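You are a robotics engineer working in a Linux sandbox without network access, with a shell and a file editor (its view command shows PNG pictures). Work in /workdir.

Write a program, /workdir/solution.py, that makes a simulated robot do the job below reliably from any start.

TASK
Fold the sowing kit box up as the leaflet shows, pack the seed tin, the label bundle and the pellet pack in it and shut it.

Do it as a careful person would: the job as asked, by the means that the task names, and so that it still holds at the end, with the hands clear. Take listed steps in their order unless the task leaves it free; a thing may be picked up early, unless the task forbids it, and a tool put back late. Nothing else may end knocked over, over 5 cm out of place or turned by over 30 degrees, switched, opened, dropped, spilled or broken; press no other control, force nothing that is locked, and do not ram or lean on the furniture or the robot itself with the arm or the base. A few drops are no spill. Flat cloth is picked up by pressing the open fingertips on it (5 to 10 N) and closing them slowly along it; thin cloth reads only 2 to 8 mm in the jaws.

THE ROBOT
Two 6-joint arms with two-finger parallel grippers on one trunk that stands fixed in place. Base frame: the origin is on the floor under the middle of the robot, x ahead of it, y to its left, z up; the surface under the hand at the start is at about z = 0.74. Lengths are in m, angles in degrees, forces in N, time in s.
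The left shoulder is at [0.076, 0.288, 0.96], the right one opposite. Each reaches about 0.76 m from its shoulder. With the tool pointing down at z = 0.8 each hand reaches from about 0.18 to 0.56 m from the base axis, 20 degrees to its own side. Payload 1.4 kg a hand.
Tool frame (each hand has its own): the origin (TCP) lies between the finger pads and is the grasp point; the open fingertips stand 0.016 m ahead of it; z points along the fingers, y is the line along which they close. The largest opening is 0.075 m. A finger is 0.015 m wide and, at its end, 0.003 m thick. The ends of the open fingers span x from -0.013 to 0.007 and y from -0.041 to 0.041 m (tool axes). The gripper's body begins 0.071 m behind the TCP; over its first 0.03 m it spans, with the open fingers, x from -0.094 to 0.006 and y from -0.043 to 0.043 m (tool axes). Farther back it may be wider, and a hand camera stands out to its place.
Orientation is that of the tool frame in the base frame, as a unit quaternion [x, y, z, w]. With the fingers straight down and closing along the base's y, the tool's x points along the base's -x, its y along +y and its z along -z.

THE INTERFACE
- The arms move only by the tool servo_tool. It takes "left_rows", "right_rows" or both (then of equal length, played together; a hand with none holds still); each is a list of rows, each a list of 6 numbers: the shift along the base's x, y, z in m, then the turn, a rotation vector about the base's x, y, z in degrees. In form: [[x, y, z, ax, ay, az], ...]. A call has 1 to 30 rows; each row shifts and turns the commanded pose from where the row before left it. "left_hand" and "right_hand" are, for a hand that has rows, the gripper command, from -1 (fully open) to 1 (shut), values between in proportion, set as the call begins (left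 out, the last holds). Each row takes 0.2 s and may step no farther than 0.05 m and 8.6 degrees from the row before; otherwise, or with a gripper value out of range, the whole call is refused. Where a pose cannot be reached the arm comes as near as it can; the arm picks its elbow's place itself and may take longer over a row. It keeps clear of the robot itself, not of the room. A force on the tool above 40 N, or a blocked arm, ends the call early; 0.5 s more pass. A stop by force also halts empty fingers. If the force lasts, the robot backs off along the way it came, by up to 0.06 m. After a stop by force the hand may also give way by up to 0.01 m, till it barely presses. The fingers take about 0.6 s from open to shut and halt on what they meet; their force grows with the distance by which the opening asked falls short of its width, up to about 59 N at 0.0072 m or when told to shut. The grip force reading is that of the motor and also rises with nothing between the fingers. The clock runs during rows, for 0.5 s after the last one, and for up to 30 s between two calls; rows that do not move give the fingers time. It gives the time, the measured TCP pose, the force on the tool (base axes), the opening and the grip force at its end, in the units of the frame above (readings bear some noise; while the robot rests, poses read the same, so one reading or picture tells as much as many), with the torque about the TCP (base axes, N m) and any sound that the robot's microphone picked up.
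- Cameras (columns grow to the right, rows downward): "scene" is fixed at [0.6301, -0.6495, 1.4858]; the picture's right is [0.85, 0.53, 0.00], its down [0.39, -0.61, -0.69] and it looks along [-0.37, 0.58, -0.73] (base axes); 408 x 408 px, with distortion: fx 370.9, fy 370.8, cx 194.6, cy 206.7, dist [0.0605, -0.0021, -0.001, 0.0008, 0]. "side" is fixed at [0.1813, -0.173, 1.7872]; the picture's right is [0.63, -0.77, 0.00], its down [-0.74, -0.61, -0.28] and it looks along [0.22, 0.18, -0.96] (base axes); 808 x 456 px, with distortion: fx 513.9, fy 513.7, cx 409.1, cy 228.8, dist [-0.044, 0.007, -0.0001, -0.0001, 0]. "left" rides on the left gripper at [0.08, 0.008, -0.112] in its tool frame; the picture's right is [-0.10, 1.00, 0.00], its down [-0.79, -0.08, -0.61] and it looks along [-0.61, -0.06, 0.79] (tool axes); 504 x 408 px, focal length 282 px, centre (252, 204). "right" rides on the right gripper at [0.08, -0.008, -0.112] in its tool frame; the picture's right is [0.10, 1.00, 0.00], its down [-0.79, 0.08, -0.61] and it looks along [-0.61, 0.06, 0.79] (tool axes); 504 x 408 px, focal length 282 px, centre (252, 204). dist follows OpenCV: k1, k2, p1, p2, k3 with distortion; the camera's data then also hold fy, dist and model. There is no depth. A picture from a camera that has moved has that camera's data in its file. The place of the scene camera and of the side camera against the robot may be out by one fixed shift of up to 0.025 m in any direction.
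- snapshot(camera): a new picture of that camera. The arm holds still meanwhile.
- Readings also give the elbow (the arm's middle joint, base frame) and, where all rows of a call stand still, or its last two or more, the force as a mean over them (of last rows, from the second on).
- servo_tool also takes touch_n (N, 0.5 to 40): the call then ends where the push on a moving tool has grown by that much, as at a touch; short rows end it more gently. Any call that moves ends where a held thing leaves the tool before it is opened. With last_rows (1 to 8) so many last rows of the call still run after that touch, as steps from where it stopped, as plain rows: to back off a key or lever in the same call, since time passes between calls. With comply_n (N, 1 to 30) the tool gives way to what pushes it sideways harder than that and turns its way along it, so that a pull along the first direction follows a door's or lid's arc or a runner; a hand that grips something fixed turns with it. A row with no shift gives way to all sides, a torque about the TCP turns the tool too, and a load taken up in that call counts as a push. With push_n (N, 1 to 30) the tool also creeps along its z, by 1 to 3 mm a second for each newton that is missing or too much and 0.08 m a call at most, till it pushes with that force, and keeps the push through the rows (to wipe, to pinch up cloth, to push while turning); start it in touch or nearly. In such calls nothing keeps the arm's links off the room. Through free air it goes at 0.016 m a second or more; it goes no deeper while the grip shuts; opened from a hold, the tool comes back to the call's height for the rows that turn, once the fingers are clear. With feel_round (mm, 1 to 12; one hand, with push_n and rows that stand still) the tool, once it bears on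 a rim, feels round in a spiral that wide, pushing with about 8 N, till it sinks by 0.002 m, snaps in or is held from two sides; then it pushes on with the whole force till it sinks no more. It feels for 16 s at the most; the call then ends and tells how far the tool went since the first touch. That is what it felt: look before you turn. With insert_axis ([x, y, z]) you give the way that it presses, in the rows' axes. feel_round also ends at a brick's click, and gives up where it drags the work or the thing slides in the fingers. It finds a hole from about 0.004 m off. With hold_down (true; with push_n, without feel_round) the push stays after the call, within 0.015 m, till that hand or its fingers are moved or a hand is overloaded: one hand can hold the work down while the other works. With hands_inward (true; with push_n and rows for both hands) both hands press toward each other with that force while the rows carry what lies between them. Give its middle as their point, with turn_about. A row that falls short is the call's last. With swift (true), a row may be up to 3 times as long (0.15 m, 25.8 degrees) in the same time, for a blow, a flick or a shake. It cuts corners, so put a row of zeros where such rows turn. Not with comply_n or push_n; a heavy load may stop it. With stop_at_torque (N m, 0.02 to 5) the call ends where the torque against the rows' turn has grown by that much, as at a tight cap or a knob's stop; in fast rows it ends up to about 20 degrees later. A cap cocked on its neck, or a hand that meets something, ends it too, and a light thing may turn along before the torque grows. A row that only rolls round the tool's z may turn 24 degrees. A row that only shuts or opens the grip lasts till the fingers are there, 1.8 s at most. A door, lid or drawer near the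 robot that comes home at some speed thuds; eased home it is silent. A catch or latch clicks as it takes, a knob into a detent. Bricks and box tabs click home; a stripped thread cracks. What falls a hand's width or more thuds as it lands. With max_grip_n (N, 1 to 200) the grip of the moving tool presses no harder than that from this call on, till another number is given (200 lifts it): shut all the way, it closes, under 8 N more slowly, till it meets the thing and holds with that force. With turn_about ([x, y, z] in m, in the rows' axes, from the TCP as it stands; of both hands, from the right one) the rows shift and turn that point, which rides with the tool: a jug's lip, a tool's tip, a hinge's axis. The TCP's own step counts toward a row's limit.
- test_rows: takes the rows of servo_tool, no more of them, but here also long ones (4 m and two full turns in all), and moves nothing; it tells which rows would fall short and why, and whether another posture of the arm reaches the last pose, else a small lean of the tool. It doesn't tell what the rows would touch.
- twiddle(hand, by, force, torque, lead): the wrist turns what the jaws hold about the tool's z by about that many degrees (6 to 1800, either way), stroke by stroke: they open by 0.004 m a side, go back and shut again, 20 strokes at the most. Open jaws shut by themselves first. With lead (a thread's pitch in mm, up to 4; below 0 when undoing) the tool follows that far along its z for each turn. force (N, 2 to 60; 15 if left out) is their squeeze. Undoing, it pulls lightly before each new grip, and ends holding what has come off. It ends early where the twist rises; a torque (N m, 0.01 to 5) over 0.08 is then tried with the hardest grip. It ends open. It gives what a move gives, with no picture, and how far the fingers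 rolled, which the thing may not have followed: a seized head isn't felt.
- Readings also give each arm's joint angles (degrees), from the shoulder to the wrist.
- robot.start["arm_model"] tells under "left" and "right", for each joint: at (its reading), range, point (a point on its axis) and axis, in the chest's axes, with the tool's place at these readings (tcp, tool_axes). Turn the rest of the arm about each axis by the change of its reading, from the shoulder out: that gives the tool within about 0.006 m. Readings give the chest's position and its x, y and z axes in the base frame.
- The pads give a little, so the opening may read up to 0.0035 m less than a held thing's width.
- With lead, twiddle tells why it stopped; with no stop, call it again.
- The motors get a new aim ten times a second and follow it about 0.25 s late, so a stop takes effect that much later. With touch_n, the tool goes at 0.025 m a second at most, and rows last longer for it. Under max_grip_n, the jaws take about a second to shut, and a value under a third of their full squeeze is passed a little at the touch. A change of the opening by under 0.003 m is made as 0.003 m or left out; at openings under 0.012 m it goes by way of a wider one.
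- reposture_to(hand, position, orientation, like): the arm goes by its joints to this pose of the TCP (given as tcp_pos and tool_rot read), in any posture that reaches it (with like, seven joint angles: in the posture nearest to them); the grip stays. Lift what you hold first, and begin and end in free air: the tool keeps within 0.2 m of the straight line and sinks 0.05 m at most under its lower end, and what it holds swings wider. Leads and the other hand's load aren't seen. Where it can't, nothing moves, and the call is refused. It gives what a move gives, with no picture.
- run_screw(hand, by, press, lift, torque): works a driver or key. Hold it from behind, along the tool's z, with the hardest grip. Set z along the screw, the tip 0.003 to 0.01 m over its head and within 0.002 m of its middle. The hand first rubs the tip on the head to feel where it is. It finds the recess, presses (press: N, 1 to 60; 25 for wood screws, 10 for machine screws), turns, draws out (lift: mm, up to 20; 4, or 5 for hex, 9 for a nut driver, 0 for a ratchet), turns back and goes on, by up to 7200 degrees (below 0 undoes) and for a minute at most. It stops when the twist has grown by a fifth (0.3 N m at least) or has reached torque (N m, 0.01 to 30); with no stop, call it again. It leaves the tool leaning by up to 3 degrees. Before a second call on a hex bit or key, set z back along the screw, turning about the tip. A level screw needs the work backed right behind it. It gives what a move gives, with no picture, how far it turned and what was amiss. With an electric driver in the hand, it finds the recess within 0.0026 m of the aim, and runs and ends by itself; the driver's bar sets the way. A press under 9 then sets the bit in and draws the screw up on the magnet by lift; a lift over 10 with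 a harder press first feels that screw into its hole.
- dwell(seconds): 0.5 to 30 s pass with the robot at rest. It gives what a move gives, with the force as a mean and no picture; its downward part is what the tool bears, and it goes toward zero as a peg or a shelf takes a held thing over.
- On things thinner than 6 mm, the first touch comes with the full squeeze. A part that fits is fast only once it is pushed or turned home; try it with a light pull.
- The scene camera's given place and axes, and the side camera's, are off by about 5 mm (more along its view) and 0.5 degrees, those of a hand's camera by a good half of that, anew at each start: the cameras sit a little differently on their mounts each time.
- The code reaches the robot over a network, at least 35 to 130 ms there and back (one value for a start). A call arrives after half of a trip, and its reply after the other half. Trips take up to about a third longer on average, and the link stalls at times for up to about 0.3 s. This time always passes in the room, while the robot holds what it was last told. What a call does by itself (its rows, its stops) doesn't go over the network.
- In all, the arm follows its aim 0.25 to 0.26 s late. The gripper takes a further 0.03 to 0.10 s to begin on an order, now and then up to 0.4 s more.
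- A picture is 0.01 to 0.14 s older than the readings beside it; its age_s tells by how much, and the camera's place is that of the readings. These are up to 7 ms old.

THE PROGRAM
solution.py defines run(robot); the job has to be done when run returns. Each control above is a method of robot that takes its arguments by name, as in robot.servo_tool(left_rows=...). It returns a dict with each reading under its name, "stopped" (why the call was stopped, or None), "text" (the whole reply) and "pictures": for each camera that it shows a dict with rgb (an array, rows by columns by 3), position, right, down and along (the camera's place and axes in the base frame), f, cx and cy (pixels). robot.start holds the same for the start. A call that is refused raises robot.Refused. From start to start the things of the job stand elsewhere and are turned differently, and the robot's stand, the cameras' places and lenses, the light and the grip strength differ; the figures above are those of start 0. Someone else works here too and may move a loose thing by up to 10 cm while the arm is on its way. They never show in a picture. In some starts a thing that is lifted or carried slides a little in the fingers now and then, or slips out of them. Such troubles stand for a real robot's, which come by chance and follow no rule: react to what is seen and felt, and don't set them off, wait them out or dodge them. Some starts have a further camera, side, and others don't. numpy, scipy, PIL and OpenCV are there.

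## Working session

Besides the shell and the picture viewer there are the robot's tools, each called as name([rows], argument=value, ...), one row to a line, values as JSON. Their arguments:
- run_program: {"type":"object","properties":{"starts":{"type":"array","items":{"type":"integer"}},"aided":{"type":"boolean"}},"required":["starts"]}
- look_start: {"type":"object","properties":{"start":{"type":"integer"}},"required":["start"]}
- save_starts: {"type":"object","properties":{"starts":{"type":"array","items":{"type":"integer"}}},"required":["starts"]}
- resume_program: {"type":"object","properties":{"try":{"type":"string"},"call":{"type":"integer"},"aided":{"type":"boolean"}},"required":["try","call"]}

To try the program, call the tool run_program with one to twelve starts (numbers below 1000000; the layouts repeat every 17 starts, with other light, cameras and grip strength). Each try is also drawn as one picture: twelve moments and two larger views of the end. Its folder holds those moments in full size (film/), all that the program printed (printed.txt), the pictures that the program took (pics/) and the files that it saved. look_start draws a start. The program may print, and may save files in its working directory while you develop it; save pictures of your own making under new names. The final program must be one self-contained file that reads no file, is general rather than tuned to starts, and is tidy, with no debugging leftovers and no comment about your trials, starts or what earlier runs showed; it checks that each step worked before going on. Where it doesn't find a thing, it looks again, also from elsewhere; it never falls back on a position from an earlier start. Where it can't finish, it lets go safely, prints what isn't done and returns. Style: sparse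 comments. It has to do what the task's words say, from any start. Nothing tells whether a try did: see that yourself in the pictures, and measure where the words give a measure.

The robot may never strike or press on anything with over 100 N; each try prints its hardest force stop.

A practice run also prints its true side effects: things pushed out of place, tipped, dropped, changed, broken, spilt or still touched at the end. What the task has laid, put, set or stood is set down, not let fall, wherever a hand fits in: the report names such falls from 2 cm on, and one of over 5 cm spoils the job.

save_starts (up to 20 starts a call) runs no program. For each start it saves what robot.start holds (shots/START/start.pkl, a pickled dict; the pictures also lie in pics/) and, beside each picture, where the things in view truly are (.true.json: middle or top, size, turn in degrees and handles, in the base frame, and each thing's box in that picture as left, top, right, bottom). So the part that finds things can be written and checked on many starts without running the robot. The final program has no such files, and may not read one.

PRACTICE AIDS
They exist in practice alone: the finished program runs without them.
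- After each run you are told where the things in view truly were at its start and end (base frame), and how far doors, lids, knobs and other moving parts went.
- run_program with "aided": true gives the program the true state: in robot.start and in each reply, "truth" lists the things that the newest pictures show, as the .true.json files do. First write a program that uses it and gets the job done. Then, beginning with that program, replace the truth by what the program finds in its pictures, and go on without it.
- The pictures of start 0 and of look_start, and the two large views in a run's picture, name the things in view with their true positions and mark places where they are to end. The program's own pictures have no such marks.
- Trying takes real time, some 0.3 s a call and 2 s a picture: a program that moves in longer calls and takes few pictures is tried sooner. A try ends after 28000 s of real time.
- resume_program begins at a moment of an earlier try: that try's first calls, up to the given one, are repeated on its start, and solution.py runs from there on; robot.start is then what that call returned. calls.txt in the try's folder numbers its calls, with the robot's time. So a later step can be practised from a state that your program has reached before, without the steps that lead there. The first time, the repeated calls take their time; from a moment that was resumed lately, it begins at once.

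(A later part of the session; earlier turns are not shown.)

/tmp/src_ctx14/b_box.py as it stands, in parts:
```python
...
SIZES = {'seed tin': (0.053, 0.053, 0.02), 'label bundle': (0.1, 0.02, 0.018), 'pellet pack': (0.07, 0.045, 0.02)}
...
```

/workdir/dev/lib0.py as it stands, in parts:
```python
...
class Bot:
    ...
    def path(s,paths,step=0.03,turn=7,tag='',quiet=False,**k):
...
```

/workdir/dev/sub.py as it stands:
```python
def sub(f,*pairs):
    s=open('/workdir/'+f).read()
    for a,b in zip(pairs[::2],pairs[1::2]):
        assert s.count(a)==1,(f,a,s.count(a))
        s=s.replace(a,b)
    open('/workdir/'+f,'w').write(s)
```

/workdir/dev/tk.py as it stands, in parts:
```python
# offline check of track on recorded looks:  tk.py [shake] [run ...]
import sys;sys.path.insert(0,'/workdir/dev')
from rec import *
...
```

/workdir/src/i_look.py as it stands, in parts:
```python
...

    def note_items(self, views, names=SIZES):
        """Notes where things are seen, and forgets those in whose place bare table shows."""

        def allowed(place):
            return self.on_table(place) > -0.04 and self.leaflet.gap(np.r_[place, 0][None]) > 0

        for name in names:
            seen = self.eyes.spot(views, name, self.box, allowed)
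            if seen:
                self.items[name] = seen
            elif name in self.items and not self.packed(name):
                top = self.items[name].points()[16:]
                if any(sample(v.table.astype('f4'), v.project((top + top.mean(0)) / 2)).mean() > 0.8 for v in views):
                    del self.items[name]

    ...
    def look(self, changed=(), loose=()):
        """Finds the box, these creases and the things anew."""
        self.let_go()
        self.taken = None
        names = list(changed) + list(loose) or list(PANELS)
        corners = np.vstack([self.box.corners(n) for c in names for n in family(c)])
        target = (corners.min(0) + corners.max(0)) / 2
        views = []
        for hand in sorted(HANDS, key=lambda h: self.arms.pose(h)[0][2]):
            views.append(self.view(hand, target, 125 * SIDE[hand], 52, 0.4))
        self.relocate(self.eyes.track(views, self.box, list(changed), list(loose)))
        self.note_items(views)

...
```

```bash
cd /workdir; python - <<'E'
import sys;sys.path.insert(0,'/workdir/dev')
from sub import sub
sub('src/i_look.py',
'''    def note_items(self, views, names=SIZES):
        """Notes where things are seen, and forgets those in whose place bare table shows."""
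''','''    def note_items(self, views, names=SIZES, leeway=0.0):
        """Notes where things are seen, unless that is about where they were, and forgets those in whose place bare table shows."""
''',
'''            if seen:
                self.items[name] = seen
''','''            if seen:
                if name not in self.items or np.linalg.norm(seen.place - self.items[name].place) >= leeway:
                    self.items[name] = seen
''',
'''list(changed), list(loose)))
        self.note_items(views)''','''list(changed), list(loose)))
        self.note_items(views, leeway=0.024)''')
E
time ./mk 'OPT.update(trust=False, limit=4)' 0; tail -5 /tmp/dry/out.txt | cut -c1-200
```

```text
dry ok, calls 899
#896 R[-173 -259 239] w0 f[0 0 0] 
LOOK #897 t0 cpu4.1 box 378 -88 4.5 err -28.2 -180.5 -11.8 FW=-0(+90) WT=-0(+92) IW=0(+98) BW=-0(+85) L=0(+116) LF=0?(+57) LS=-0(+90) LFE=-0(+85) LBE=0(+88) LLW=0(+92) RS=-0(+89) RFE=0?(+86) RBE=0(+88
#898 L[41 293 244] w0 f[0 0 0] 
#899 R[-172 -447 241] w0 f[0 0 0] 
DONE
real	2m3.534s
user	2m3.793s
sys	0m1.406s
```

run_program(starts=[1,2,3,4,5,6,9,11,12], aided=true)

```text
start 1: the program ran to its end; ended at 1386 s after 761 calls; force stops 0; side effects: none; picture: runs/081_start1/film.png
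truly, at the start (base frame, m): sowing kit box middle [0.385, 0.115, 0.741], turned 43.0 degrees; seed tin middle [0.519, -0.279, 0.75], turned 110.0 degrees; sowing kit box inside top [0.384, 0.116, 0.743], turned 43.0 degrees; label bundle middle [0.606, -0.052, 0.749], turned 156.0 degrees; pellet pack middle [0.474, -0.129, 0.75], turned -116.0 degrees; sowing kit box left side middle [0.308, 0.043, 0.741], turned to 0.0 degrees (shut 90.0, open 0.0); sowing kit box left back ear middle [0.24, 0.117, 0.741], turned to 0.0 degrees (shut 90.0, open 0.0); sowing kit box back wall middle [0.317, 0.189, 0.741], turned to -0.0 degrees (shut 90.0, open 0.0); sowing kit box left front ear middle [0.378, -0.032, 0.741], turned to -0.0 degrees (shut 90.0, open 0.0); sowing kit box front wall middle [0.454, 0.041, 0.741], turned to -0.0 degrees (shut 90.0, open 0.0); sowing kit box wall top middle [0.473, 0.021, 0.741], turned to -0.0 degrees (shut 90.0, open 0.0); sowing kit box right side middle [0.463, 0.187, 0.741], turned to -0.0 degrees (shut 90.0, open 0.0); sowing kit box left lid wing middle [0.18, 0.196, 0.741], turned to 0.0 degrees (shut 90.0, open 0.0); sowing kit box lid middle [0.252, 0.259, 0.741], turned to -0.0 degrees (shut 90.0, open 0.0); sowing kit box right back ear middle [0.394, 0.26, 0.741], turned to 0.0 degrees (shut 90.0, open 0.0); sowing kit box inner wall middle [0.491, 0.001, 0.741], turned to -0.0 degrees (shut 90.0, open 0.0)
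truly, at the end (base frame, m): sowing kit box middle [0.384, -0.039, 0.741], turned 2.0 degrees; seed tin middle [0.519, -0.279, 0.75], turned 110.0 degrees; sowing kit box inside top [0.384, -0.038, 0.743], turned 2.0 degrees; label bundle middle [0.495, 0.337, 0.749], turned 179.0 degrees; pellet pack middle [0.416, -0.297, 0.75], turned -91.0 degrees; sowing kit box lid flap middle [0.373, 0.223, 0.821], turned to 56.9 degrees (shut 90.0, open 0.0); sowing kit box left lid wing middle [0.304, 0.145, 0.797], turned to 103.2 degrees (shut 90.0, open 0.0); sowing kit box lid middle [0.376, 0.151, 0.779], turned to 0.0 degrees (shut 90.0, open 0.0); sowing kit box right lid wing middle [0.451, 0.151, 0.798], turned to 97.2 degrees (shut 90.0, open 0.0); sowing kit box left side middle [0.303, -0.043, 0.766], turned to 91.5 degrees (shut 90.0, open 0.0); sowing kit box left back ear middle [0.327, 0.03, 0.765], turned to 92.3 degrees (shut 90.0, open 0.0); sowing kit box wall top middle [0.387, -0.113, 0.79], turned to 79.4 degrees (shut 90.0, open 0.0); sowing kit box left front ear middle [0.336, -0.115, 0.765], turned to 89.6 degrees (shut 90.0, open 0.0); sowing kit box inner wall middle [0.387, -0.109, 0.767], turned to 99.6 degrees (shut 90.0, open 0.0); sowing kit box right back ear middle [0.435, 0.038, 0.765], turned to 85.1 degrees (shut 90.0, open 0.0); sowing kit box back wall middle [0.38, 0.06, 0.749], turned to 18.5 degrees (shut 90.0, open 0.0)
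truly, parts that move: sowing kit box left side turns from 90 (shut) to 0 (open) degrees: 0 at the start, 0 to 161.9 on the way, 91.5 at the end; sowing kit box left back ear turns from 90 (shut) to 0 (open) degrees: 0 at the start, -76.4 to 158.1 on the way, 92.3 at the end; sowing kit box back wall turns from 90 (shut) to 0 (open) degrees: -0 at the start, -1.2 to 52.6 on the way, 18.5 at the end; sowing kit box left front ear turns from 90 (shut) to 0 (open) degrees: -0 at the start, -75.9 to 158.7 on the way, 89.6 at the end; sowing kit box front wall turns from 90 (shut) to 0 (open) degrees: -0 at the start, -9.7 to 92.2 on the way, 89.5 at the end; sowing kit box wall top turns from 90 (shut) to 0 (open) degrees: -0 at the start, -0.8 to 98 on the way, 79.4 at the end; sowing kit box right side turns from 90 (shut) to 0 (open) degrees: -0 at the start, -0 to 158 on the way, 90.6 at the end; sowing kit box left lid wing turns from 90 (shut) to 0 (open) degrees: 0 at the start, 0 to 172 on the way, 103.2 at the end

start 2: the program ran to its end; ended at 1810 s after 1022 calls; force stops 0; side effects: none; picture: runs/081_start2/film.png
truly, at the start (base frame, m): sowing kit box middle [0.368, 0.241, 0.741], turned -3.0 degrees; seed tin middle [0.505, -0.062, 0.75], turned -78.0 degrees; sowing kit box inside top [0.368, 0.243, 0.743], turned -3.0 degrees; label bundle middle [0.299, -0.031, 0.749], turned 66.0 degrees; pellet pack middle [0.428, -0.035, 0.75], turned 77.0 degrees; sowing kit box back wall middle [0.374, 0.342, 0.741], turned to -0.0 degrees (shut 90.0, open 0.0); sowing kit box right side middle [0.473, 0.235, 0.741], turned to -0.0 degrees (shut 90.0, open 0.0); sowing kit box front wall middle [0.362, 0.14, 0.741], turned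 to -0.0 degrees (shut 90.0, open 0.0); sowing kit box left side middle [0.262, 0.247, 0.741], turned to -0.0 degrees (shut 90.0, open 0.0); sowing kit box right back ear middle [0.479, 0.335, 0.741], turned to 0.0 degrees (shut 90.0, open 0.0); sowing kit box wall top middle [0.36, 0.113, 0.741], turned to -0.0 degrees (shut 90.0, open 0.0); sowing kit box left back ear middle [0.269, 0.348, 0.741], turned to 0.0 degrees (shut 90.0, open 0.0); sowing kit box right front ear middle [0.467, 0.132, 0.741], turned to -0.0 degrees (shut 90.0, open 0.0); sowing kit box left front ear middle [0.256, 0.145, 0.741], turned to -0.0 degrees (shut 90.0, open 0.0); sowing kit box inner wall middle [0.359, 0.086, 0.741], turned to 0.0 degrees (shut 90.0, open 0.0); sowing kit box lid middle [0.38, 0.437, 0.741], turned to 0.0 degrees (shut 90.0, open 0.0)
truly, at the end (base frame, m): sowing kit box middle [0.386, -0.042, 0.741], turned 0.0 degrees; seed tin middle [0.345, -0.059, 0.753], turned -88.0 degrees; sowing kit box inside top [0.386, -0.04, 0.743], turned 0.0 degrees; label bundle middle [0.368, -0.01, 0.752], turned 0.0 degrees; pellet pack middle [0.406, -0.061, 0.753], turned 90.0 degrees; sowing kit box lid flap middle [0.386, 0.027, 0.937], turned to -7.4 degrees (shut 90.0, open 0.0); sowing kit box left lid wing middle [0.313, 0.029, 0.847], turned to 101.9 degrees (shut 90.0, open 0.0); sowing kit box lid middle [0.386, 0.047, 0.848], turned to 53.1 degrees (shut 90.0, open 0.0); sowing kit box right lid wing middle [0.463, 0.028, 0.847], turned to 89.6 degrees (shut 90.0, open 0.0); sowing kit box wall top middle [0.385, -0.115, 0.79], turned to 79.3 degrees (shut 90.0, open 0.0); sowing kit box left front ear middle [0.334, -0.115, 0.765], turned to 89.6 degrees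 (shut 90.0, open 0.0); sowing kit box front wall middle [0.385, -0.118, 0.766], turned to 89.5 degrees (shut 90.0, open 0.0); sowing kit box inner wall middle [0.385, -0.111, 0.767], turned to 99.7 degrees (shut 90.0, open 0.0); sowing kit box left back ear middle [0.332, 0.032, 0.765], turned to 89.3 degrees (shut 90.0, open 0.0); sowing kit box back wall middle [0.386, 0.05, 0.76], turned to 51.4 degrees (shut 90.0, open 0.0); sowing kit box right front ear middle [0.437, -0.115, 0.765], turned to 89.6 degrees (shut 90.0, open 0.0)
truly, parts that move: sowing kit box back wall turns from 90 (shut) to 0 (open) degrees: -0 at the start, -1.4 to 91.3 on the way, 51.4 at the end; sowing kit box right side turns from 90 (shut) to 0 (open) degrees: -0 at the start, -0 to 161.8 on the way, 91.5 at the end; sowing kit box front wall turns from 90 (shut) to 0 (open) degrees: -0 at the start, -3.4 to 90.6 on the way, 89.5 at the end; sowing kit box left side turns from 90 (shut) to 0 (open) degrees: -0 at the start, -0 to 161.2 on the way, 91.4 at the end; sowing kit box right back ear turns from 90 (shut) to 0 (open) degrees: 0 at the start, -76.2 to 165.1 on the way, 89.5 at the end; sowing kit box wall top turns from 90 (shut) to 0 (open) degrees: -0 at the start, -0.7 to 98.2 on the way, 79.3 at the end; sowing kit box left back ear turns from 90 (shut) to 0 (open) degrees: 0 at the start, -74.2 to 160.9 on the way, 89.3 at the end; sowing kit box right front ear turns from 90 (shut) to 0 (open) degrees: -0 at the start, -75.8 to 150.8 on the way, 89.6 at the end

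start 3: the program ran to its end; ended at 1515 s after 818 calls; force stops 0; side effects: none; picture: runs/081_start3/film.png
truly, at the start (base frame, m): sowing kit box middle [0.325, 0.219, 0.741], turned -14.0 degrees; seed tin middle [0.45, -0.058, 0.75], turned 179.0 degrees; sowing kit box inside top [0.325, 0.221, 0.743], turned -14.0 degrees; label bundle middle [0.359, -0.134, 0.749], turned -114.0 degrees; pellet pack middle [0.453, -0.212, 0.75], turned 128.0 degrees; sowing kit box front wall middle [0.301, 0.121, 0.741], turned to -0.0 degrees (shut 90.0, open 0.0); sowing kit box left side middle [0.222, 0.244, 0.741], turned to -0.0 degrees (shut 90.0, open 0.0); sowing kit box wall top middle [0.294, 0.095, 0.741], turned to -0.0 degrees (shut 90.0, open 0.0); sowing kit box left front ear middle [0.198, 0.145, 0.741], turned to -0.0 degrees (shut 90.0, open 0.0); sowing kit box inner wall middle [0.288, 0.068, 0.741], turned to 0.0 degrees (shut 90.0, open 0.0); sowing kit box right side middle [0.427, 0.194, 0.741], turned to -0.0 degrees (shut 90.0, open 0.0); sowing kit box back wall middle [0.348, 0.317, 0.741], turned to -0.0 degrees (shut 90.0, open 0.0); sowing kit box right front ear middle [0.403, 0.094, 0.741], turned to -0.0 degrees (shut 90.0, open 0.0); sowing kit box left back ear middle [0.246, 0.341, 0.741], turned to 0.0 degrees (shut 90.0, open 0.0); sowing kit box right back ear middle [0.451, 0.291, 0.741], turned to 0.0 degrees (shut 90.0, open 0.0); sowing kit box lid middle [0.371, 0.41, 0.741], turned to 0.0 degrees (shut 90.0, open 0.0)
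truly, at the end (base frame, m): sowing kit box middle [0.39, -0.022, 0.741], turned -3.0 degrees; seed tin middle [0.397, -0.356, 0.75], turned 165.0 degrees; sowing kit box inside top [0.39, -0.02, 0.743], turned -3.0 degrees; label bundle middle [0.368, -0.279, 0.749], turned 179.0 degrees; pellet pack middle [0.498, -0.299, 0.75], turned 180.0 degrees; sowing kit box left back ear middle [0.34, 0.051, 0.765], turned to 96.6 degrees (shut 90.0, open 0.0); sowing kit box left side middle [0.31, -0.017, 0.766], turned to 91.5 degrees (shut 90.0, open 0.0); sowing kit box wall top middle [0.386, -0.095, 0.79], turned to 80.3 degrees (shut 90.0, open 0.0); sowing kit box left lid wing middle [0.327, 0.181, 0.76], turned to 97.3 degrees (shut 90.0, open 0.0); sowing kit box left front ear middle [0.335, -0.092, 0.765], turned to 89.6 degrees (shut 90.0, open 0.0); sowing kit box lid flap middle [0.406, 0.256, 0.758], turned to 58.1 degrees (shut 90.0, open 0.0); sowing kit box right back ear middle [0.448, 0.044, 0.765], turned to 97.7 degrees (shut 90.0, open 0.0); sowing kit box inner wall middle [0.386, -0.092, 0.767], turned to 98.7 degrees (shut 90.0, open 0.0); sowing kit box front wall middle [0.386, -0.099, 0.766], turned to 89.5 degrees (shut 90.0, open 0.0); sowing kit box right side middle [0.471, -0.027, 0.766], turned to 91.5 degrees (shut 90.0, open 0.0); sowing kit box back wall middle [0.396, 0.079, 0.742], turned to 0.1 degrees (shut 90.0, open 0.0)
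truly, parts that move: sowing kit box front wall turns from 90 (shut) to 0 (open) degrees: -0 at the start, -4 to 90.6 on the way, 89.5 at the end; sowing kit box left side turns from 90 (shut) to 0 (open) degrees: -0 at the start, -0 to 162.3 on the way, 91.5 at the end; sowing kit box wall top turns from 90 (shut) to 0 (open) degrees: -0 at the start, -0.6 to 97.6 on the way, 80.3 at the end; sowing kit box left front ear turns from 90 (shut) to 0 (open) degrees: -0 at the start, -77.3 to 159 on the way, 89.6 at the end; sowing kit box inner wall turns from 90 (shut) to 0 (open) degrees: 0 at the start, 0 to 107.5 on the way, 98.7 at the end; sowing kit box right side turns from 90 (shut) to 0 (open) degrees: -0 at the start, -0 to 162.7 on the way, 91.5 at the end; sowing kit box back wall turns from 90 (shut) to 0 (open) degrees: -0 at the start, -1.3 to 4.8 on the way, 0.1 at the end; sowing kit box right front ear turns from 90 (shut) to 0 (open) degrees: -0 at the start, -78.8 to 146 on the way, 89.6 at the end

start 4: the program ran to its end; ended at 1647 s after 885 calls; force stops 0; side effects: none; picture: runs/081_start4/film.png
truly, at the start (base frame, m): sowing kit box middle [0.396, 0.126, 0.741], turned -4.0 degrees; seed tin middle [0.64, -0.06, 0.75], turned 154.0 degrees; sowing kit box inside top [0.396, 0.128, 0.743], turned -4.0 degrees; label bundle middle [0.54, -0.19, 0.749], turned 154.0 degrees; pellet pack middle [0.535, -0.094, 0.75], turned -54.0 degrees; sowing kit box left side middle [0.29, 0.133, 0.741], turned to -0.0 degrees (shut 90.0, open 0.0); sowing kit box inner wall middle [0.385, -0.029, 0.741], turned to 0.0 degrees (shut 90.0, open 0.0); sowing kit box left back ear middle [0.297, 0.233, 0.741], turned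 to 0.0 degrees (shut 90.0, open 0.0); sowing kit box wall top middle [0.387, -0.002, 0.741], turned to -0.0 degrees (shut 90.0, open 0.0); sowing kit box left front ear middle [0.283, 0.031, 0.741], turned to -0.0 degrees (shut 90.0, open 0.0); sowing kit box back wall middle [0.402, 0.227, 0.741], turned to -0.0 degrees (shut 90.0, open 0.0); sowing kit box front wall middle [0.389, 0.025, 0.741], turned to -0.0 degrees (shut 90.0, open 0.0); sowing kit box left lid wing middle [0.314, 0.331, 0.741], turned to 0.0 degrees (shut 90.0, open 0.0); sowing kit box right front ear middle [0.494, 0.017, 0.741], turned to -0.0 degrees (shut 90.0, open 0.0); sowing kit box lid middle [0.409, 0.322, 0.741], turned to 0.0 degrees (shut 90.0, open 0.0); sowing kit box right side middle [0.501, 0.119, 0.741], turned to -0.0 degrees (shut 90.0, open 0.0)
truly, at the end (base frame, m): sowing kit box middle [0.351, -0.034, 0.741], turned -1.0 degrees; seed tin middle [0.387, -0.049, 0.753], turned 115.0 degrees; sowing kit box inside top [0.351, -0.032, 0.743], turned -1.0 degrees; label bundle middle [0.362, -0.002, 0.752], turned 178.0 degrees; pellet pack middle [0.327, -0.047, 0.762], turned -92.0 degrees; sowing kit box wall top middle [0.35, -0.108, 0.79], turned to 79.4 degrees (shut 90.0, open 0.0); sowing kit box front wall middle [0.35, -0.111, 0.766], turned to 89.5 degrees (shut 90.0, open 0.0); sowing kit box right front ear middle [0.402, -0.109, 0.765], turned to 89.6 degrees (shut 90.0, open 0.0); sowing kit box inner wall middle [0.35, -0.104, 0.767], turned to 99.6 degrees (shut 90.0, open 0.0); sowing kit box left front ear middle [0.298, -0.107, 0.765], turned to 89.6 degrees (shut 90.0, open 0.0); sowing kit box lid flap middle [0.35, -0.099, 0.763], turned to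 84.7 degrees (shut 90.0, open 0.0); sowing kit box back wall middle [0.353, 0.043, 0.766], turned to 87.6 degrees (shut 90.0, open 0.0); sowing kit box lid middle [0.351, -0.027, 0.786], turned to 95.1 degrees (shut 90.0, open 0.0); sowing kit box left back ear middle [0.299, 0.04, 0.765], turned to 89.5 degrees (shut 90.0, open 0.0); sowing kit box right back ear middle [0.407, 0.038, 0.765], turned to 89.5 degrees (shut 90.0, open 0.0); sowing kit box right side middle [0.432, -0.036, 0.766], turned to 91.5 degrees (shut 90.0, open 0.0)
truly, parts that move: sowing kit box left side turns from 90 (shut) to 0 (open) degrees: -0 at the start, -0 to 162.2 on the way, 91.5 at the end; sowing kit box inner wall turns from 90 (shut) to 0 (open) degrees: 0 at the start, 0 to 112.9 on the way, 99.6 at the end; sowing kit box left back ear turns from 90 (shut) to 0 (open) degrees: 0 at the start, -77.5 to 155 on the way, 89.5 at the end; sowing kit box wall top turns from 90 (shut) to 0 (open) degrees: -0 at the start, -0.5 to 97.6 on the way, 79.4 at the end; sowing kit box left front ear turns from 90 (shut) to 0 (open) degrees: -0 at the start, -77.1 to 158 on the way, 89.6 at the end; sowing kit box back wall turns from 90 (shut) to 0 (open) degrees: -0 at the start, -0.9 to 90.9 on the way, 87.6 at the end; sowing kit box front wall turns from 90 (shut) to 0 (open) degrees: -0 at the start, -3.2 to 90.7 on the way, 89.5 at the end; sowing kit box left lid wing turns from 90 (shut) to 0 (open) degrees: 0 at the start, 0 to 172 on the way, 96.2 at the end

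start 5: the program ran to its end; ended at 2354 s after 1280 calls; force stops 2, the hardest at 40 N; side effects: none; picture: runs/081_start5/film.png
truly, at the start (base frame, m): sowing kit box middle [0.418, 0.25, 0.741], turned -11.0 degrees; seed tin middle [0.501, -0.011, 0.75], turned 158.0 degrees; sowing kit box inside top [0.418, 0.252, 0.743], turned -11.0 degrees; label bundle middle [0.571, -0.135, 0.749], turned -155.0 degrees; pellet pack middle [0.341, -0.144, 0.75], turned 63.0 degrees; sowing kit box left side middle [0.314, 0.27, 0.741], turned to -0.0 degrees (shut 90.0, open 0.0); sowing kit box left front ear middle [0.295, 0.169, 0.741], turned to -0.0 degrees (shut 90.0, open 0.0); sowing kit box front wall middle [0.399, 0.151, 0.741], turned to -0.0 degrees (shut 90.0, open 0.0); sowing kit box wall top middle [0.394, 0.124, 0.741], turned to -0.0 degrees (shut 90.0, open 0.0); sowing kit box inner wall middle [0.389, 0.098, 0.741], turned to 0.0 degrees (shut 90.0, open 0.0); sowing kit box left back ear middle [0.333, 0.368, 0.741], turned to 0.0 degrees (shut 90.0, open 0.0); sowing kit box back wall middle [0.436, 0.349, 0.741], turned to -0.0 degrees (shut 90.0, open 0.0); sowing kit box right side middle [0.521, 0.23, 0.741], turned to -0.0 degrees (shut 90.0, open 0.0); sowing kit box right front ear middle [0.502, 0.13, 0.741], turned to -0.0 degrees (shut 90.0, open 0.0); sowing kit box right back ear middle [0.54, 0.329, 0.741], turned to 0.0 degrees (shut 90.0, open 0.0); sowing kit box left lid wing middle [0.361, 0.463, 0.741], turned to 0.0 degrees (shut 90.0, open 0.0)
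truly, at the end (base frame, m): sowing kit box middle [0.372, -0.032, 0.741], turned 3.0 degrees; seed tin middle [0.334, -0.049, 0.753], turned 132.0 degrees; sowing kit box inside top [0.372, -0.03, 0.743], turned 3.0 degrees; label bundle middle [0.372, 0.001, 0.752], turned -178.0 degrees; pellet pack middle [0.395, -0.047, 0.753], turned 92.0 degrees; sowing kit box wall top middle [0.376, -0.106, 0.79], turned to 86.8 degrees (shut 90.0, open 0.0); sowing kit box front wall middle [0.376, -0.109, 0.766], turned to 89.4 degrees (shut 90.0, open 0.0); sowing kit box left front ear middle [0.323, -0.108, 0.766], turned to 89.6 degrees (shut 90.0, open 0.0); sowing kit box inner wall middle [0.376, -0.102, 0.766], turned to 92.3 degrees (shut 90.0, open 0.0); sowing kit box lid flap middle [0.375, -0.097, 0.767], turned to 86.1 degrees (shut 90.0, open 0.0); sowing kit box right front ear middle [0.428, -0.103, 0.766], turned to 89.6 degrees (shut 90.0, open 0.0); sowing kit box lid middle [0.372, -0.025, 0.788], turned to 93.7 degrees (shut 90.0, open 0.0); sowing kit box back wall middle [0.368, 0.045, 0.766], turned to 87.6 degrees (shut 90.0, open 0.0); sowing kit box left side middle [0.291, -0.036, 0.766], turned to 89.6 degrees (shut 90.0, open 0.0); leaflet middle [0.701, 0.201, 0.873], turned -85.0 degrees; sowing kit box left lid wing middle [0.299, -0.031, 0.77], turned to 101.7 degrees (shut 90.0, open 0.0)
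truly, parts that move: sowing kit box left side turns from 90 (shut) to 0 (open) degrees: -0 at the start, -0 to 161.9 on the way, 89.6 at the end; sowing kit box left front ear turns from 90 (shut) to 0 (open) degrees: -0 at the start, -75.9 to 157.8 on the way, 89.6 at the end; sowing kit box front wall turns from 90 (shut) to 0 (open) degrees: -0 at the start, -0.5 to 90.6 on the way, 89.4 at the end; sowing kit box wall top turns from 90 (shut) to 0 (open) degrees: -0 at the start, -0.6 to 97.1 on the way, 86.8 at the end; sowing kit box inner wall turns from 90 (shut) to 0 (open) degrees: 0 at the start, 0 to 110 on the way, 92.3 at the end; sowing kit box left back ear turns from 90 (shut) to 0 (open) degrees: 0 at the start, -76.4 to 166.1 on the way, 90.8 at the end; sowing kit box back wall turns from 90 (shut) to 0 (open) degrees: -0 at the start, -1.2 to 90.6 on the way, 87.6 at the end; sowing kit box right side turns from 90 (shut) to 0 (open) degrees: -0 at the start, -0 to 151.2 on the way, 89.8 at the end

start 6: the program ran to its end; ended at 1698 s after 947 calls; force stops 0; side effects: none; picture: runs/081_start6/film.png
truly, at the start (base frame, m): sowing kit box middle [0.45, 0.149, 0.741], turned -21.0 degrees; seed tin middle [0.719, -0.104, 0.75], turned 8.0 degrees; sowing kit box inside top [0.451, 0.15, 0.743], turned -21.0 degrees; label bundle middle [0.641, -0.238, 0.749], turned 179.0 degrees; pellet pack middle [0.483, -0.146, 0.75], turned -46.0 degrees; sowing kit box left front ear middle [0.315, 0.09, 0.741], turned to -0.0 degrees (shut 90.0, open 0.0); sowing kit box left side middle [0.351, 0.186, 0.741], turned to -0.0 degrees (shut 90.0, open 0.0); sowing kit box front wall middle [0.415, 0.054, 0.741],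 turned to -0.0 degrees (shut 90.0, open 0.0); sowing kit box inner wall middle [0.396, 0.003, 0.741], turned to 0.0 degrees (shut 90.0, open 0.0); sowing kit box wall top middle [0.405, 0.029, 0.741], turned to -0.0 degrees (shut 90.0, open 0.0); sowing kit box left back ear middle [0.387, 0.279, 0.741], turned to 0.0 degrees (shut 90.0, open 0.0); sowing kit box right front ear middle [0.513, 0.016, 0.741], turned to -0.0 degrees (shut 90.0, open 0.0); sowing kit box back wall middle [0.486, 0.243, 0.741], turned to -0.0 degrees (shut 90.0, open 0.0); sowing kit box right side middle [0.549, 0.111, 0.741], turned to -0.0 degrees (shut 90.0, open 0.0); sowing kit box left lid wing middle [0.431, 0.369, 0.741], turned to 0.0 degrees (shut 90.0, open 0.0); sowing kit box right back ear middle [0.584, 0.205, 0.741], turned to 0.0 degrees (shut 90.0, open 0.0)
truly, at the end (base frame, m): sowing kit box middle [0.366, -0.022, 0.741], turned -1.0 degrees; seed tin middle [0.397, -0.036, 0.753], turned -29.0 degrees; sowing kit box inside top [0.366, -0.021, 0.743], turned -1.0 degrees; label bundle middle [0.359, 0.017, 0.752], turned 180.0 degrees; pellet pack middle [0.338, -0.04, 0.753], turned 89.0 degrees; sowing kit box wall top middle [0.365, -0.096, 0.79], turned to 81.0 degrees (shut 90.0, open 0.0); sowing kit box front wall middle [0.365, -0.099, 0.766], turned to 89.5 degrees (shut 90.0, open 0.0); sowing kit box inner wall middle [0.365, -0.092, 0.767], turned to 98.0 degrees (shut 90.0, open 0.0); sowing kit box left front ear middle [0.313, -0.095, 0.765], turned to 89.6 degrees (shut 90.0, open 0.0); sowing kit box right front ear middle [0.417, -0.096, 0.765], turned to 89.6 degrees (shut 90.0, open 0.0); sowing kit box lid flap middle [0.365, -0.088,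 0.765], turned to 85.4 degrees (shut 90.0, open 0.0); sowing kit box back wall middle [0.366, 0.055, 0.766], turned to 87.7 degrees (shut 90.0, open 0.0); sowing kit box left back ear middle [0.313, 0.051, 0.765], turned to 91.6 degrees (shut 90.0, open 0.0); sowing kit box right back ear middle [0.42, 0.05, 0.765], turned to 91.8 degrees (shut 90.0, open 0.0); sowing kit box lid middle [0.366, -0.015, 0.787], turned to 94.4 degrees (shut 90.0, open 0.0); sowing kit box left side middle [0.285, -0.022, 0.766], turned to 91.5 degrees (shut 90.0, open 0.0)
truly, parts that move: sowing kit box left front ear turns from 90 (shut) to 0 (open) degrees: -0 at the start, -74.5 to 161.3 on the way, 89.6 at the end; sowing kit box left side turns from 90 (shut) to 0 (open) degrees: -0 at the start, -0 to 161.5 on the way, 91.5 at the end; sowing kit box front wall turns from 90 (shut) to 0 (open) degrees: -0 at the start, -3.3 to 90.6 on the way, 89.5 at the end; sowing kit box inner wall turns from 90 (shut) to 0 (open) degrees: 0 at the start, 0 to 110.4 on the way, 98 at the end; sowing kit box wall top turns from 90 (shut) to 0 (open) degrees: -0 at the start, -0.6 to 98.1 on the way, 81 at the end; sowing kit box left back ear turns from 90 (shut) to 0 (open) degrees: 0 at the start, -74.9 to 163.3 on the way, 91.6 at the end; sowing kit box right front ear turns from 90 (shut) to 0 (open) degrees: -0 at the start, -76.3 to 151.9 on the way, 89.6 at the end; sowing kit box back wall turns from 90 (shut) to 0 (open) degrees: -0 at the start, -1.2 to 90.9 on the way, 87.7 at the end

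start 9: the program ran to its end; ended at 1364 s after 754 calls; force stops 0; side effects: none; picture: runs/081_start9/film.png
truly, at the start (base frame, m): sowing kit box middle [0.43, 0.21, 0.742], turned -15.0 degrees; seed tin middle [0.527, -0.131, 0.75], turned -91.0 degrees; sowing kit box inside top [0.43, 0.211, 0.743], turned -15.0 degrees; label bundle middle [0.298, -0.073, 0.749], turned 77.0 degrees; pellet pack middle [0.44, -0.049, 0.75], turned 77.0 degrees; sowing kit box left side middle [0.327, 0.236, 0.742], turned to -0.0 degrees (shut 90.0, open 0.0); sowing kit box left back ear middle [0.353, 0.333, 0.742], turned to 0.0 degrees (shut 90.0, open 0.0); sowing kit box back wall middle [0.455, 0.307, 0.742], turned to -0.0 degrees (shut 90.0, open 0.0); sowing kit box left front ear middle [0.302, 0.137, 0.742], turned to 0.0 degrees (shut 90.0, open 0.0); sowing kit box front wall middle [0.404, 0.112, 0.741], turned to 0.0 degrees (shut 90.0, open 0.0); sowing kit box left lid wing middle [0.388, 0.427, 0.741], turned to 0.0 degrees (shut 90.0, open 0.0); sowing kit box wall top middle [0.398, 0.086, 0.741], turned to 0.0 degrees (shut 90.0, open 0.0); sowing kit box lid middle [0.479, 0.4, 0.741], turned to 0.0 degrees (shut 90.0, open 0.0); sowing kit box right side middle [0.532, 0.183, 0.742], turned to -0.0 degrees (shut 90.0, open 0.0); sowing kit box inner wall middle [0.391, 0.06, 0.741], turned to 0.0 degrees (shut 90.0, open 0.0); sowing kit box right back ear middle [0.557, 0.28, 0.742], turned to 0.0 degrees (shut 90.0, open 0.0)
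truly, at the end (base frame, m): sowing kit box middle [0.379, -0.057, 0.742], turned -1.0 degrees; seed tin middle [0.457, -0.297, 0.75], turned -76.0 degrees; sowing kit box inside top [0.379, -0.056, 0.743], turned -1.0 degrees; label bundle middle [0.329, -0.279, 0.749], turned -1.0 degrees; pellet pack middle [0.557, -0.313, 0.75], turned 90.0 degrees; sowing kit box inner wall middle [0.377, -0.141, 0.793], turned to 77.2 degrees (shut 90.0, open 0.0); sowing kit box left lid wing middle [0.288, 0.144, 0.742], turned to 0.3 degrees (shut 90.0, open 0.0); sowing kit box wall top middle [0.376, -0.164, 0.783], turned to 33.2 degrees (shut 90.0, open 0.0); sowing kit box left front ear middle [0.326, -0.13, 0.765], turned to 88.6 degrees (shut 90.0, open 0.0); sowing kit box left back ear middle [0.327, 0.015, 0.765], turned to 93.3 degrees (shut 90.0, open 0.0); sowing kit box lid middle [0.384, 0.139, 0.741], turned to 0.0 degrees (shut 90.0, open 0.0); sowing kit box left side middle [0.298, -0.055, 0.766], turned to 91.9 degrees (shut 90.0, open 0.0); sowing kit box front wall middle [0.377, -0.149, 0.761], turned to 52.1 degrees (shut 90.0, open 0.0); sowing kit box back wall middle [0.381, 0.043, 0.742], turned to -0.1 degrees (shut 90.0, open 0.0); sowing kit box lid flap middle [0.386, 0.23, 0.742], turned to 0.3 degrees (shut 90.0, open 0.0); sowing kit box right front ear middle [0.43, -0.133, 0.766], turned to 86.9 degrees (shut 90.0, open 0.0)
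truly, parts that move: sowing kit box left side turns from 90 (shut) to 0 (open) degrees: -0 at the start, -0 to 161.6 on the way, 91.9 at the end; sowing kit box left back ear turns from 90 (shut) to 0 (open) degrees: 0 at the start, -75.4 to 157.6 on the way, 93.3 at the end; sowing kit box back wall turns from 90 (shut) to 0 (open) degrees: -0 at the start, -1.4 to 5.3 on the way, -0.1 at the end; sowing kit box left front ear turns from 90 (shut) to 0 (open) degrees: 0 at the start, -74.9 to 156.8 on the way, 88.6 at the end; sowing kit box front wall turns from 90 (shut) to 0 (open) degrees: 0 at the start, -0.7 to 90.7 on the way, 52.1 at the end; sowing kit box left lid wing turns from 90 (shut) to 0 (open) degrees: 0 at the start, 0 to 0.3 on the way, 0.3 at the end; sowing kit box wall top turns from 90 (shut) to 0 (open) degrees: 0 at the start, -0.6 to 60.2 on the way, 33.2 at the end; sowing kit box lid turns from 90 (shut) to 0 (open) degrees: 0 at the start, -0.5 to 1.3 on the way, 0 at the end

start 11: the program ran to its end; ended at 1399 s after 743 calls; force stops 0; side effects: none; picture: runs/081_start11/film.png
truly, at the start (base frame, m): sowing kit box middle [0.496, 0.133, 0.741], turned 13.0 degrees; seed tin middle [0.539, -0.292, 0.75], turned -161.0 degrees; sowing kit box inside top [0.496, 0.135, 0.743], turned 13.0 degrees; label bundle middle [0.597, -0.148, 0.749], turned 162.0 degrees; pellet pack middle [0.469, -0.144, 0.75], turned -174.0 degrees; sowing kit box left side middle [0.394, 0.109, 0.741], turned to -0.0 degrees (shut 90.0, open 0.0); sowing kit box left back ear middle [0.371, 0.207, 0.741], turned to 0.0 degrees (shut 90.0, open 0.0); sowing kit box left front ear middle [0.417, 0.01, 0.741], turned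 to -0.0 degrees (shut 90.0, open 0.0); sowing kit box left lid wing middle [0.358, 0.306, 0.741], turned to 0.0 degrees (shut 90.0, open 0.0); sowing kit box inner wall middle [0.532, -0.018, 0.741], turned to 0.0 degrees (shut 90.0, open 0.0); sowing kit box back wall middle [0.474, 0.232, 0.741], turned to -0.0 degrees (shut 90.0, open 0.0); sowing kit box front wall middle [0.519, 0.035, 0.741], turned to -0.0 degrees (shut 90.0, open 0.0); sowing kit box wall top middle [0.526, 0.009, 0.741], turned to -0.0 degrees (shut 90.0, open 0.0); sowing kit box lid middle [0.452, 0.325, 0.741], turned to 0.0 degrees (shut 90.0, open 0.0); sowing kit box right side middle [0.599, 0.157, 0.741], turned to -0.0 degrees (shut 90.0, open 0.0); sowing kit box right back ear middle [0.576, 0.255, 0.741], turned to 0.0 degrees (shut 90.0, open 0.0)
truly, at the end (base frame, m): sowing kit box middle [0.404, -0.059, 0.742], turned 0.0 degrees; seed tin middle [0.539, -0.292, 0.75], turned -161.0 degrees; sowing kit box inside top [0.404, -0.058, 0.743], turned 0.0 degrees; label bundle middle [0.413, -0.28, 0.749], turned -180.0 degrees; pellet pack middle [0.44, -0.359, 0.75], turned 180.0 degrees; sowing kit box left back ear middle [0.35, 0.016, 0.765], turned to 86.9 degrees (shut 90.0, open 0.0); sowing kit box lid middle [0.405, 0.137, 0.741], turned to 0.0 degrees (shut 90.0, open 0.0); sowing kit box left lid wing middle [0.309, 0.14, 0.742], turned to 0.2 degrees (shut 90.0, open 0.0); sowing kit box wall top middle [0.404, -0.133, 0.79], turned to 82.5 degrees (shut 90.0, open 0.0); sowing kit box back wall middle [0.404, 0.042, 0.741], turned to -0.0 degrees (shut 90.0, open 0.0); sowing kit box left front ear middle [0.352, -0.133, 0.765], turned to 89.6 degrees (shut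 90.0, open 0.0); sowing kit box right back ear middle [0.458, 0.013, 0.765], turned to 91.0 degrees (shut 90.0, open 0.0); sowing kit box lid flap middle [0.405, 0.228, 0.742], turned to 0.3 degrees (shut 90.0, open 0.0); sowing kit box front wall middle [0.404, -0.136, 0.766], turned to 89.5 degrees (shut 90.0, open 0.0); sowing kit box inner wall middle [0.404, -0.129, 0.767], turned to 96.5 degrees (shut 90.0, open 0.0); sowing kit box left side middle [0.323, -0.059, 0.766], turned to 91.6 degrees (shut 90.0, open 0.0)
truly, parts that move: sowing kit box left side turns from 90 (shut) to 0 (open) degrees: -0 at the start, -0 to 160.8 on the way, 91.6 at the end; sowing kit box left back ear turns from 90 (shut) to 0 (open) degrees: 0 at the start, -72.8 to 146.3 on the way, 86.9 at the end; sowing kit box left front ear turns from 90 (shut) to 0 (open) degrees: -0 at the start, -72.3 to 159.1 on the way, 89.6 at the end; sowing kit box left lid wing turns from 90 (shut) to 0 (open) degrees: 0 at the start, 0 to 0.4 on the way, 0.2 at the end; sowing kit box inner wall turns from 90 (shut) to 0 (open) degrees: 0 at the start, 0 to 109.4 on the way, 96.5 at the end; sowing kit box back wall turns from 90 (shut) to 0 (open) degrees: -0 at the start, -1.2 to 3.9 on the way, -0 at the end; sowing kit box front wall turns from 90 (shut) to 0 (open) degrees: -0 at the start, -1.1 to 90.7 on the way, 89.5 at the end; sowing kit box wall top turns from 90 (shut) to 0 (open) degrees: -0 at the start, -0.7 to 97.5 on the way, 82.5 at the end

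start 12: the program ran to its end; ended at 1789 s after 1010 calls; force stops 0; side effects: none; picture: runs/081_start12/film.png
truly, at the start (base frame, m): sowing kit box middle [0.374, 0.121, 0.741], turned 2.0 degrees; seed tin middle [0.378, -0.208, 0.75], turned -127.0 degrees; sowing kit box inside top [0.374, 0.122, 0.743], turned 2.0 degrees; label bundle middle [0.566, -0.202, 0.749], turned 37.0 degrees; pellet pack middle [0.691, -0.197, 0.75], turned 155.0 degrees; sowing kit box left side middle [0.269, 0.118, 0.741], turned to -0.0 degrees (shut 90.0, open 0.0); sowing kit box left front ear middle [0.272, 0.015, 0.741], turned to -0.0 degrees (shut 90.0, open 0.0); sowing kit box front wall middle [0.377, 0.02, 0.741], turned to -0.0 degrees (shut 90.0, open 0.0); sowing kit box left back ear middle [0.266, 0.218, 0.741], turned to 0.0 degrees (shut 90.0, open 0.0); sowing kit box back wall middle [0.372, 0.221, 0.741], turned to -0.0 degrees (shut 90.0, open 0.0); sowing kit box wall top middle [0.378, -0.008, 0.741], turned to -0.0 degrees (shut 90.0, open 0.0); sowing kit box inner wall middle [0.379, -0.035, 0.741], turned to 0.0 degrees (shut 90.0, open 0.0); sowing kit box right side middle [0.48, 0.123, 0.741], turned to -0.0 degrees (shut 90.0, open 0.0); sowing kit box right front ear middle [0.483, 0.021, 0.741], turned to -0.0 degrees (shut 90.0, open 0.0); sowing kit box right back ear middle [0.477, 0.224, 0.741], turned to 0.0 degrees (shut 90.0, open 0.0); sowing kit box left lid wing middle [0.274, 0.317, 0.741], turned to 0.0 degrees (shut 90.0, open 0.0)
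truly, at the end (base frame, m): sowing kit box middle [0.39, -0.044, 0.741], turned -1.0 degrees; seed tin middle [0.379, -0.299, 0.75], turned -135.0 degrees; sowing kit box inside top [0.391, -0.043, 0.743], turned -1.0 degrees; label bundle middle [0.59, -0.114, 0.749], turned 35.0 degrees; pellet pack middle [0.691, -0.197, 0.75], turned 155.0 degrees; sowing kit box lid flap middle [0.397, 0.217, 0.822], turned to 59.4 degrees (shut 90.0, open 0.0); sowing kit box left lid wing middle [0.322, 0.144, 0.798], turned to 103.2 degrees (shut 90.0, open 0.0); sowing kit box left back ear middle [0.338, 0.027, 0.765], turned to 97.1 degrees (shut 90.0, open 0.0); sowing kit box left side middle [0.31, -0.043, 0.766], turned to 91.5 degrees (shut 90.0, open 0.0); sowing kit box wall top middle [0.389, -0.118, 0.789], turned to 93.2 degrees (shut 90.0, open 0.0); sowing kit box lid middle [0.395, 0.145, 0.78], turned to -0.3 degrees (shut 90.0, open 0.0); sowing kit box left front ear middle [0.337, -0.117, 0.765], turned to 89.6 degrees (shut 90.0, open 0.0); sowing kit box right back ear middle [0.446, 0.022, 0.765], turned to 101.0 degrees (shut 90.0, open 0.0); sowing kit box inner wall middle [0.389, -0.114, 0.765], turned to 85.9 degrees (shut 90.0, open 0.0); sowing kit box back wall middle [0.393, 0.055, 0.749], turned to 18.9 degrees (shut 90.0, open 0.0); sowing kit box front wall middle [0.389, -0.121, 0.766], turned to 89.4 degrees (shut 90.0, open 0.0)
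truly, parts that move: sowing kit box left side turns from 90 (shut) to 0 (open) degrees: -0 at the start, -0 to 162.1 on the way, 91.5 at the end; sowing kit box left front ear turns from 90 (shut) to 0 (open) degrees: -0 at the start, -76.6 to 159.2 on the way, 89.6 at the end; sowing kit box front wall turns from 90 (shut) to 0 (open) degrees: -0 at the start, -3 to 90.6 on the way, 89.4 at the end; sowing kit box left back ear turns from 90 (shut) to 0 (open) degrees: 0 at the start, -77 to 163.2 on the way, 97.1 at the end; sowing kit box back wall turns from 90 (shut) to 0 (open) degrees: -0 at the start, -1.2 to 19 on the way, 18.9 at the end; sowing kit box wall top turns from 90 (shut) to 0 (open) degrees: -0 at the start, -0.7 to 97.6 on the way, 93.2 at the end; sowing kit box inner wall turns from 90 (shut) to 0 (open) degrees: 0 at the start, 0 to 109.7 on the way, 85.9 at the end; sowing kit box right side turns from 90 (shut) to 0 (open) degrees: -0 at the start, -0 to 161.7 on the way, 91.5 at the end
```

```bash
cd /workdir; cat > sx <<'E'
#!/bin/bash
# only the retries and troubles of the given runs
for r in "$@"; do for d in /workdir/runs/$r*; do echo "=== $(basename $d)"; awk '/^(LOOK|SURVEY|CALIBRATE|SEARCH)/{split($2,a,"#");n=a[2]} /^STEP/{ if ($NF>1 && $0!~/slide/) printf "%s@%s; ", substr($0,6), n } /^(REACH|TROUBLE|FAILED|CRASH|STOPPED|DONE)|surprise/{printf "<%s> ", substr($0,1,70)} END{print ""}' $d/out.txt | sed 's/the //g'; done; done
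E
chmod +x sx; ./sx 081
```

```text
=== 081_start1
find seed tin 2@39; turn left front ear in 2@328; fold left lid wing in 2@652; <CRASH Traceback (most recent call last):> 
=== 081_start11
push right side upright 2@457; push left side upright 2@522; push right side upright 3@541; roll front wall over ears 2@577; push left side upright 3@616; <   surprise left front ear 96 -60 228> turn left front ear in 2@638; <REACH no way to reach left front ear with both hands> <   surprise left front ear -73 88 859> push right side upright 4@658; roll front wall over ears 3@682; push left side upright 4@722; <STOPPED> 
=== 081_start12
<TROUBLE label bundle is not in jaws> push left side upright 2@491; push right side upright 2@514; roll front wall over ears 2@536; click tabs home 2@621; click tabs home 3@685; click tabs home 4@747; fold left lid wing in 2@885; <CRASH Traceback (most recent call last):> 
=== 081_start2
fold left lid wing in 2@631; shut lid 2@901; shut lid 3@937; shut lid 4@970; <   surprise back wall 50 44 1205> <   surprise lid 58 48 281> <   surprise lid flap 63 0 2935> <STOPPED> 
=== 081_start3
<TROUBLE seed tin is gone> <   surprise inner wall 0 112 1201> put seed tin aside 2@78; <   surprise left back ear 0 -44 88> <   surprise front wall 0 68 196> <   surprise front wall 63 0 2081> <   surprise inner wall 108 4 1552> <   surprise left side 0 84 -134> <   surprise left side 80 0 2220> <   surprise left front ear 0 104 1167> <   surprise left back ear -43 -4 656> lift left lid wing 2@588; lift right lid wing 2@625; lift right lid wing 3@644; fold right lid wing in 2@743; <CRASH Traceback (most recent call last):> 
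=== 081_start4
<   surprise left side 82 92 1744> fold left lid wing in 2@585; fold left lid wing in 3@605; find seed tin 2@758; <DONE> 
=== 081_start5
push right side upright 2@489; push left side upright 2@553; push right side upright 3@572; roll front wall over ears 2@592; push left side upright 3@631; turn left back ear in 2@650; push right side upright 4@672; roll front wall over ears 3@691; click tabs home 2@761; <TROUBLE stopped in row 2 (left hand): arm was blocked (hand on som> click tabs home 3@781; click tabs home 4@851; <TROUBLE stopped in row 1 (left hand): force on tool passed its> fold left lid wing in 2@974; <TROUBLE seed tin is gone> pack seed tin 2@1156; <TROUBLE stopped in row 3 (left hand): force on tool passed its> shut lid 2@1240; <DONE> 
=== 081_start6
lift right lid wing 2@515; lift right lid wing 3@534; lift right lid wing 4@553; fold left lid wing in 2@618; find seed tin 2@771; find seed tin 3@788; find seed tin 4@805; <TROUBLE seed tin lies otherwise than it seemed> pack seed tin 2@821; pack seed tin 3@830; <DONE> 
=== 081_start9
push right side upright 2@499; <   surprise front wall 45 44 482> push left side upright 2@558; push right side upright 3@582; roll front wall over ears 2@606; push left side upright 3@645; push right side upright 4@670; roll front wall over ears 3@694; push left side upright 4@733; <STOPPED> 
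```

```bash
cd /workdir; for s in 1 3 12; do grep -A14 CRASH runs/081_start$s/out.txt | tail -5 | cut -c1-220; done; for d in runs/081*; do echo $d $(stat -c %y $d/out.txt | cut -c12-19) $(ls $d/pics | wc -l) $(grep -o 'cpu[0-9.]*' $d/out.txt | tr -d cpu | paste -sd+ | bc); done; ls runs/081_start1; head -3 runs/081_start1/calls.txt | cut -c1-200; nproc
```

```text
  File "solution.py", line 2010, in steps
    yield from self.ears('back', 80, 160, FLOOR + [(0, 0.18)] * (a['back wall'] + a['lid'] < 12), 20)
                                                  ~~~~~~~~~~~~^~~~~~~~~~~~~~~~~~~~~~~~~~~~~~~~~~
TypeError: can't multiply sequence by non-int of type 'numpy.bool'

  File "solution.py", line 2010, in steps
    yield from self.ears('back', 80, 160, FLOOR + [(0, 0.18)] * (a['back wall'] + a['lid'] < 12), 20)
                                                  ~~~~~~~~~~~~^~~~~~~~~~~~~~~~~~~~~~~~~~~~~~~~~~
TypeError: can't multiply sequence by non-int of type 'numpy.bool'

  File "solution.py", line 2010, in steps
    yield from self.ears('back', 80, 160, FLOOR + [(0, 0.18)] * (a['back wall'] + a['lid'] < 12), 20)
                                                  ~~~~~~~~~~~~^~~~~~~~~~~~~~~~~~~~~~~~~~~~~~~~~~
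TypeError: can't multiply sequence by non-int of type 'numpy.bool'

runs/081_start1 13:28:00 182
runs/081_start11 13:29:39 154
runs/081_start12 13:38:41 178
runs/081_start2 13:36:27 202
runs/081_start3 13:29:11 178
runs/081_start4 13:32:20 196
runs/081_start5 13:49:21 244
runs/081_start6 13:32:56 224
runs/081_start9 13:28:34 156
calls.txt
film
film.png
out.txt
pics
printed.txt
rec.pkl
solution.py
states.pkl
1 2.6 s servo_tool
2 5.2 s servo_tool
3 5.3 s snapshot
2bash: bc: command not found
bash: bc: command not found
bash: bc: command not found
bash: bc: command not found
bash: bc: command not found
bash: bc: command not found
bash: bc: command not found
bash: bc: command not found
bash: bc: command not found
```

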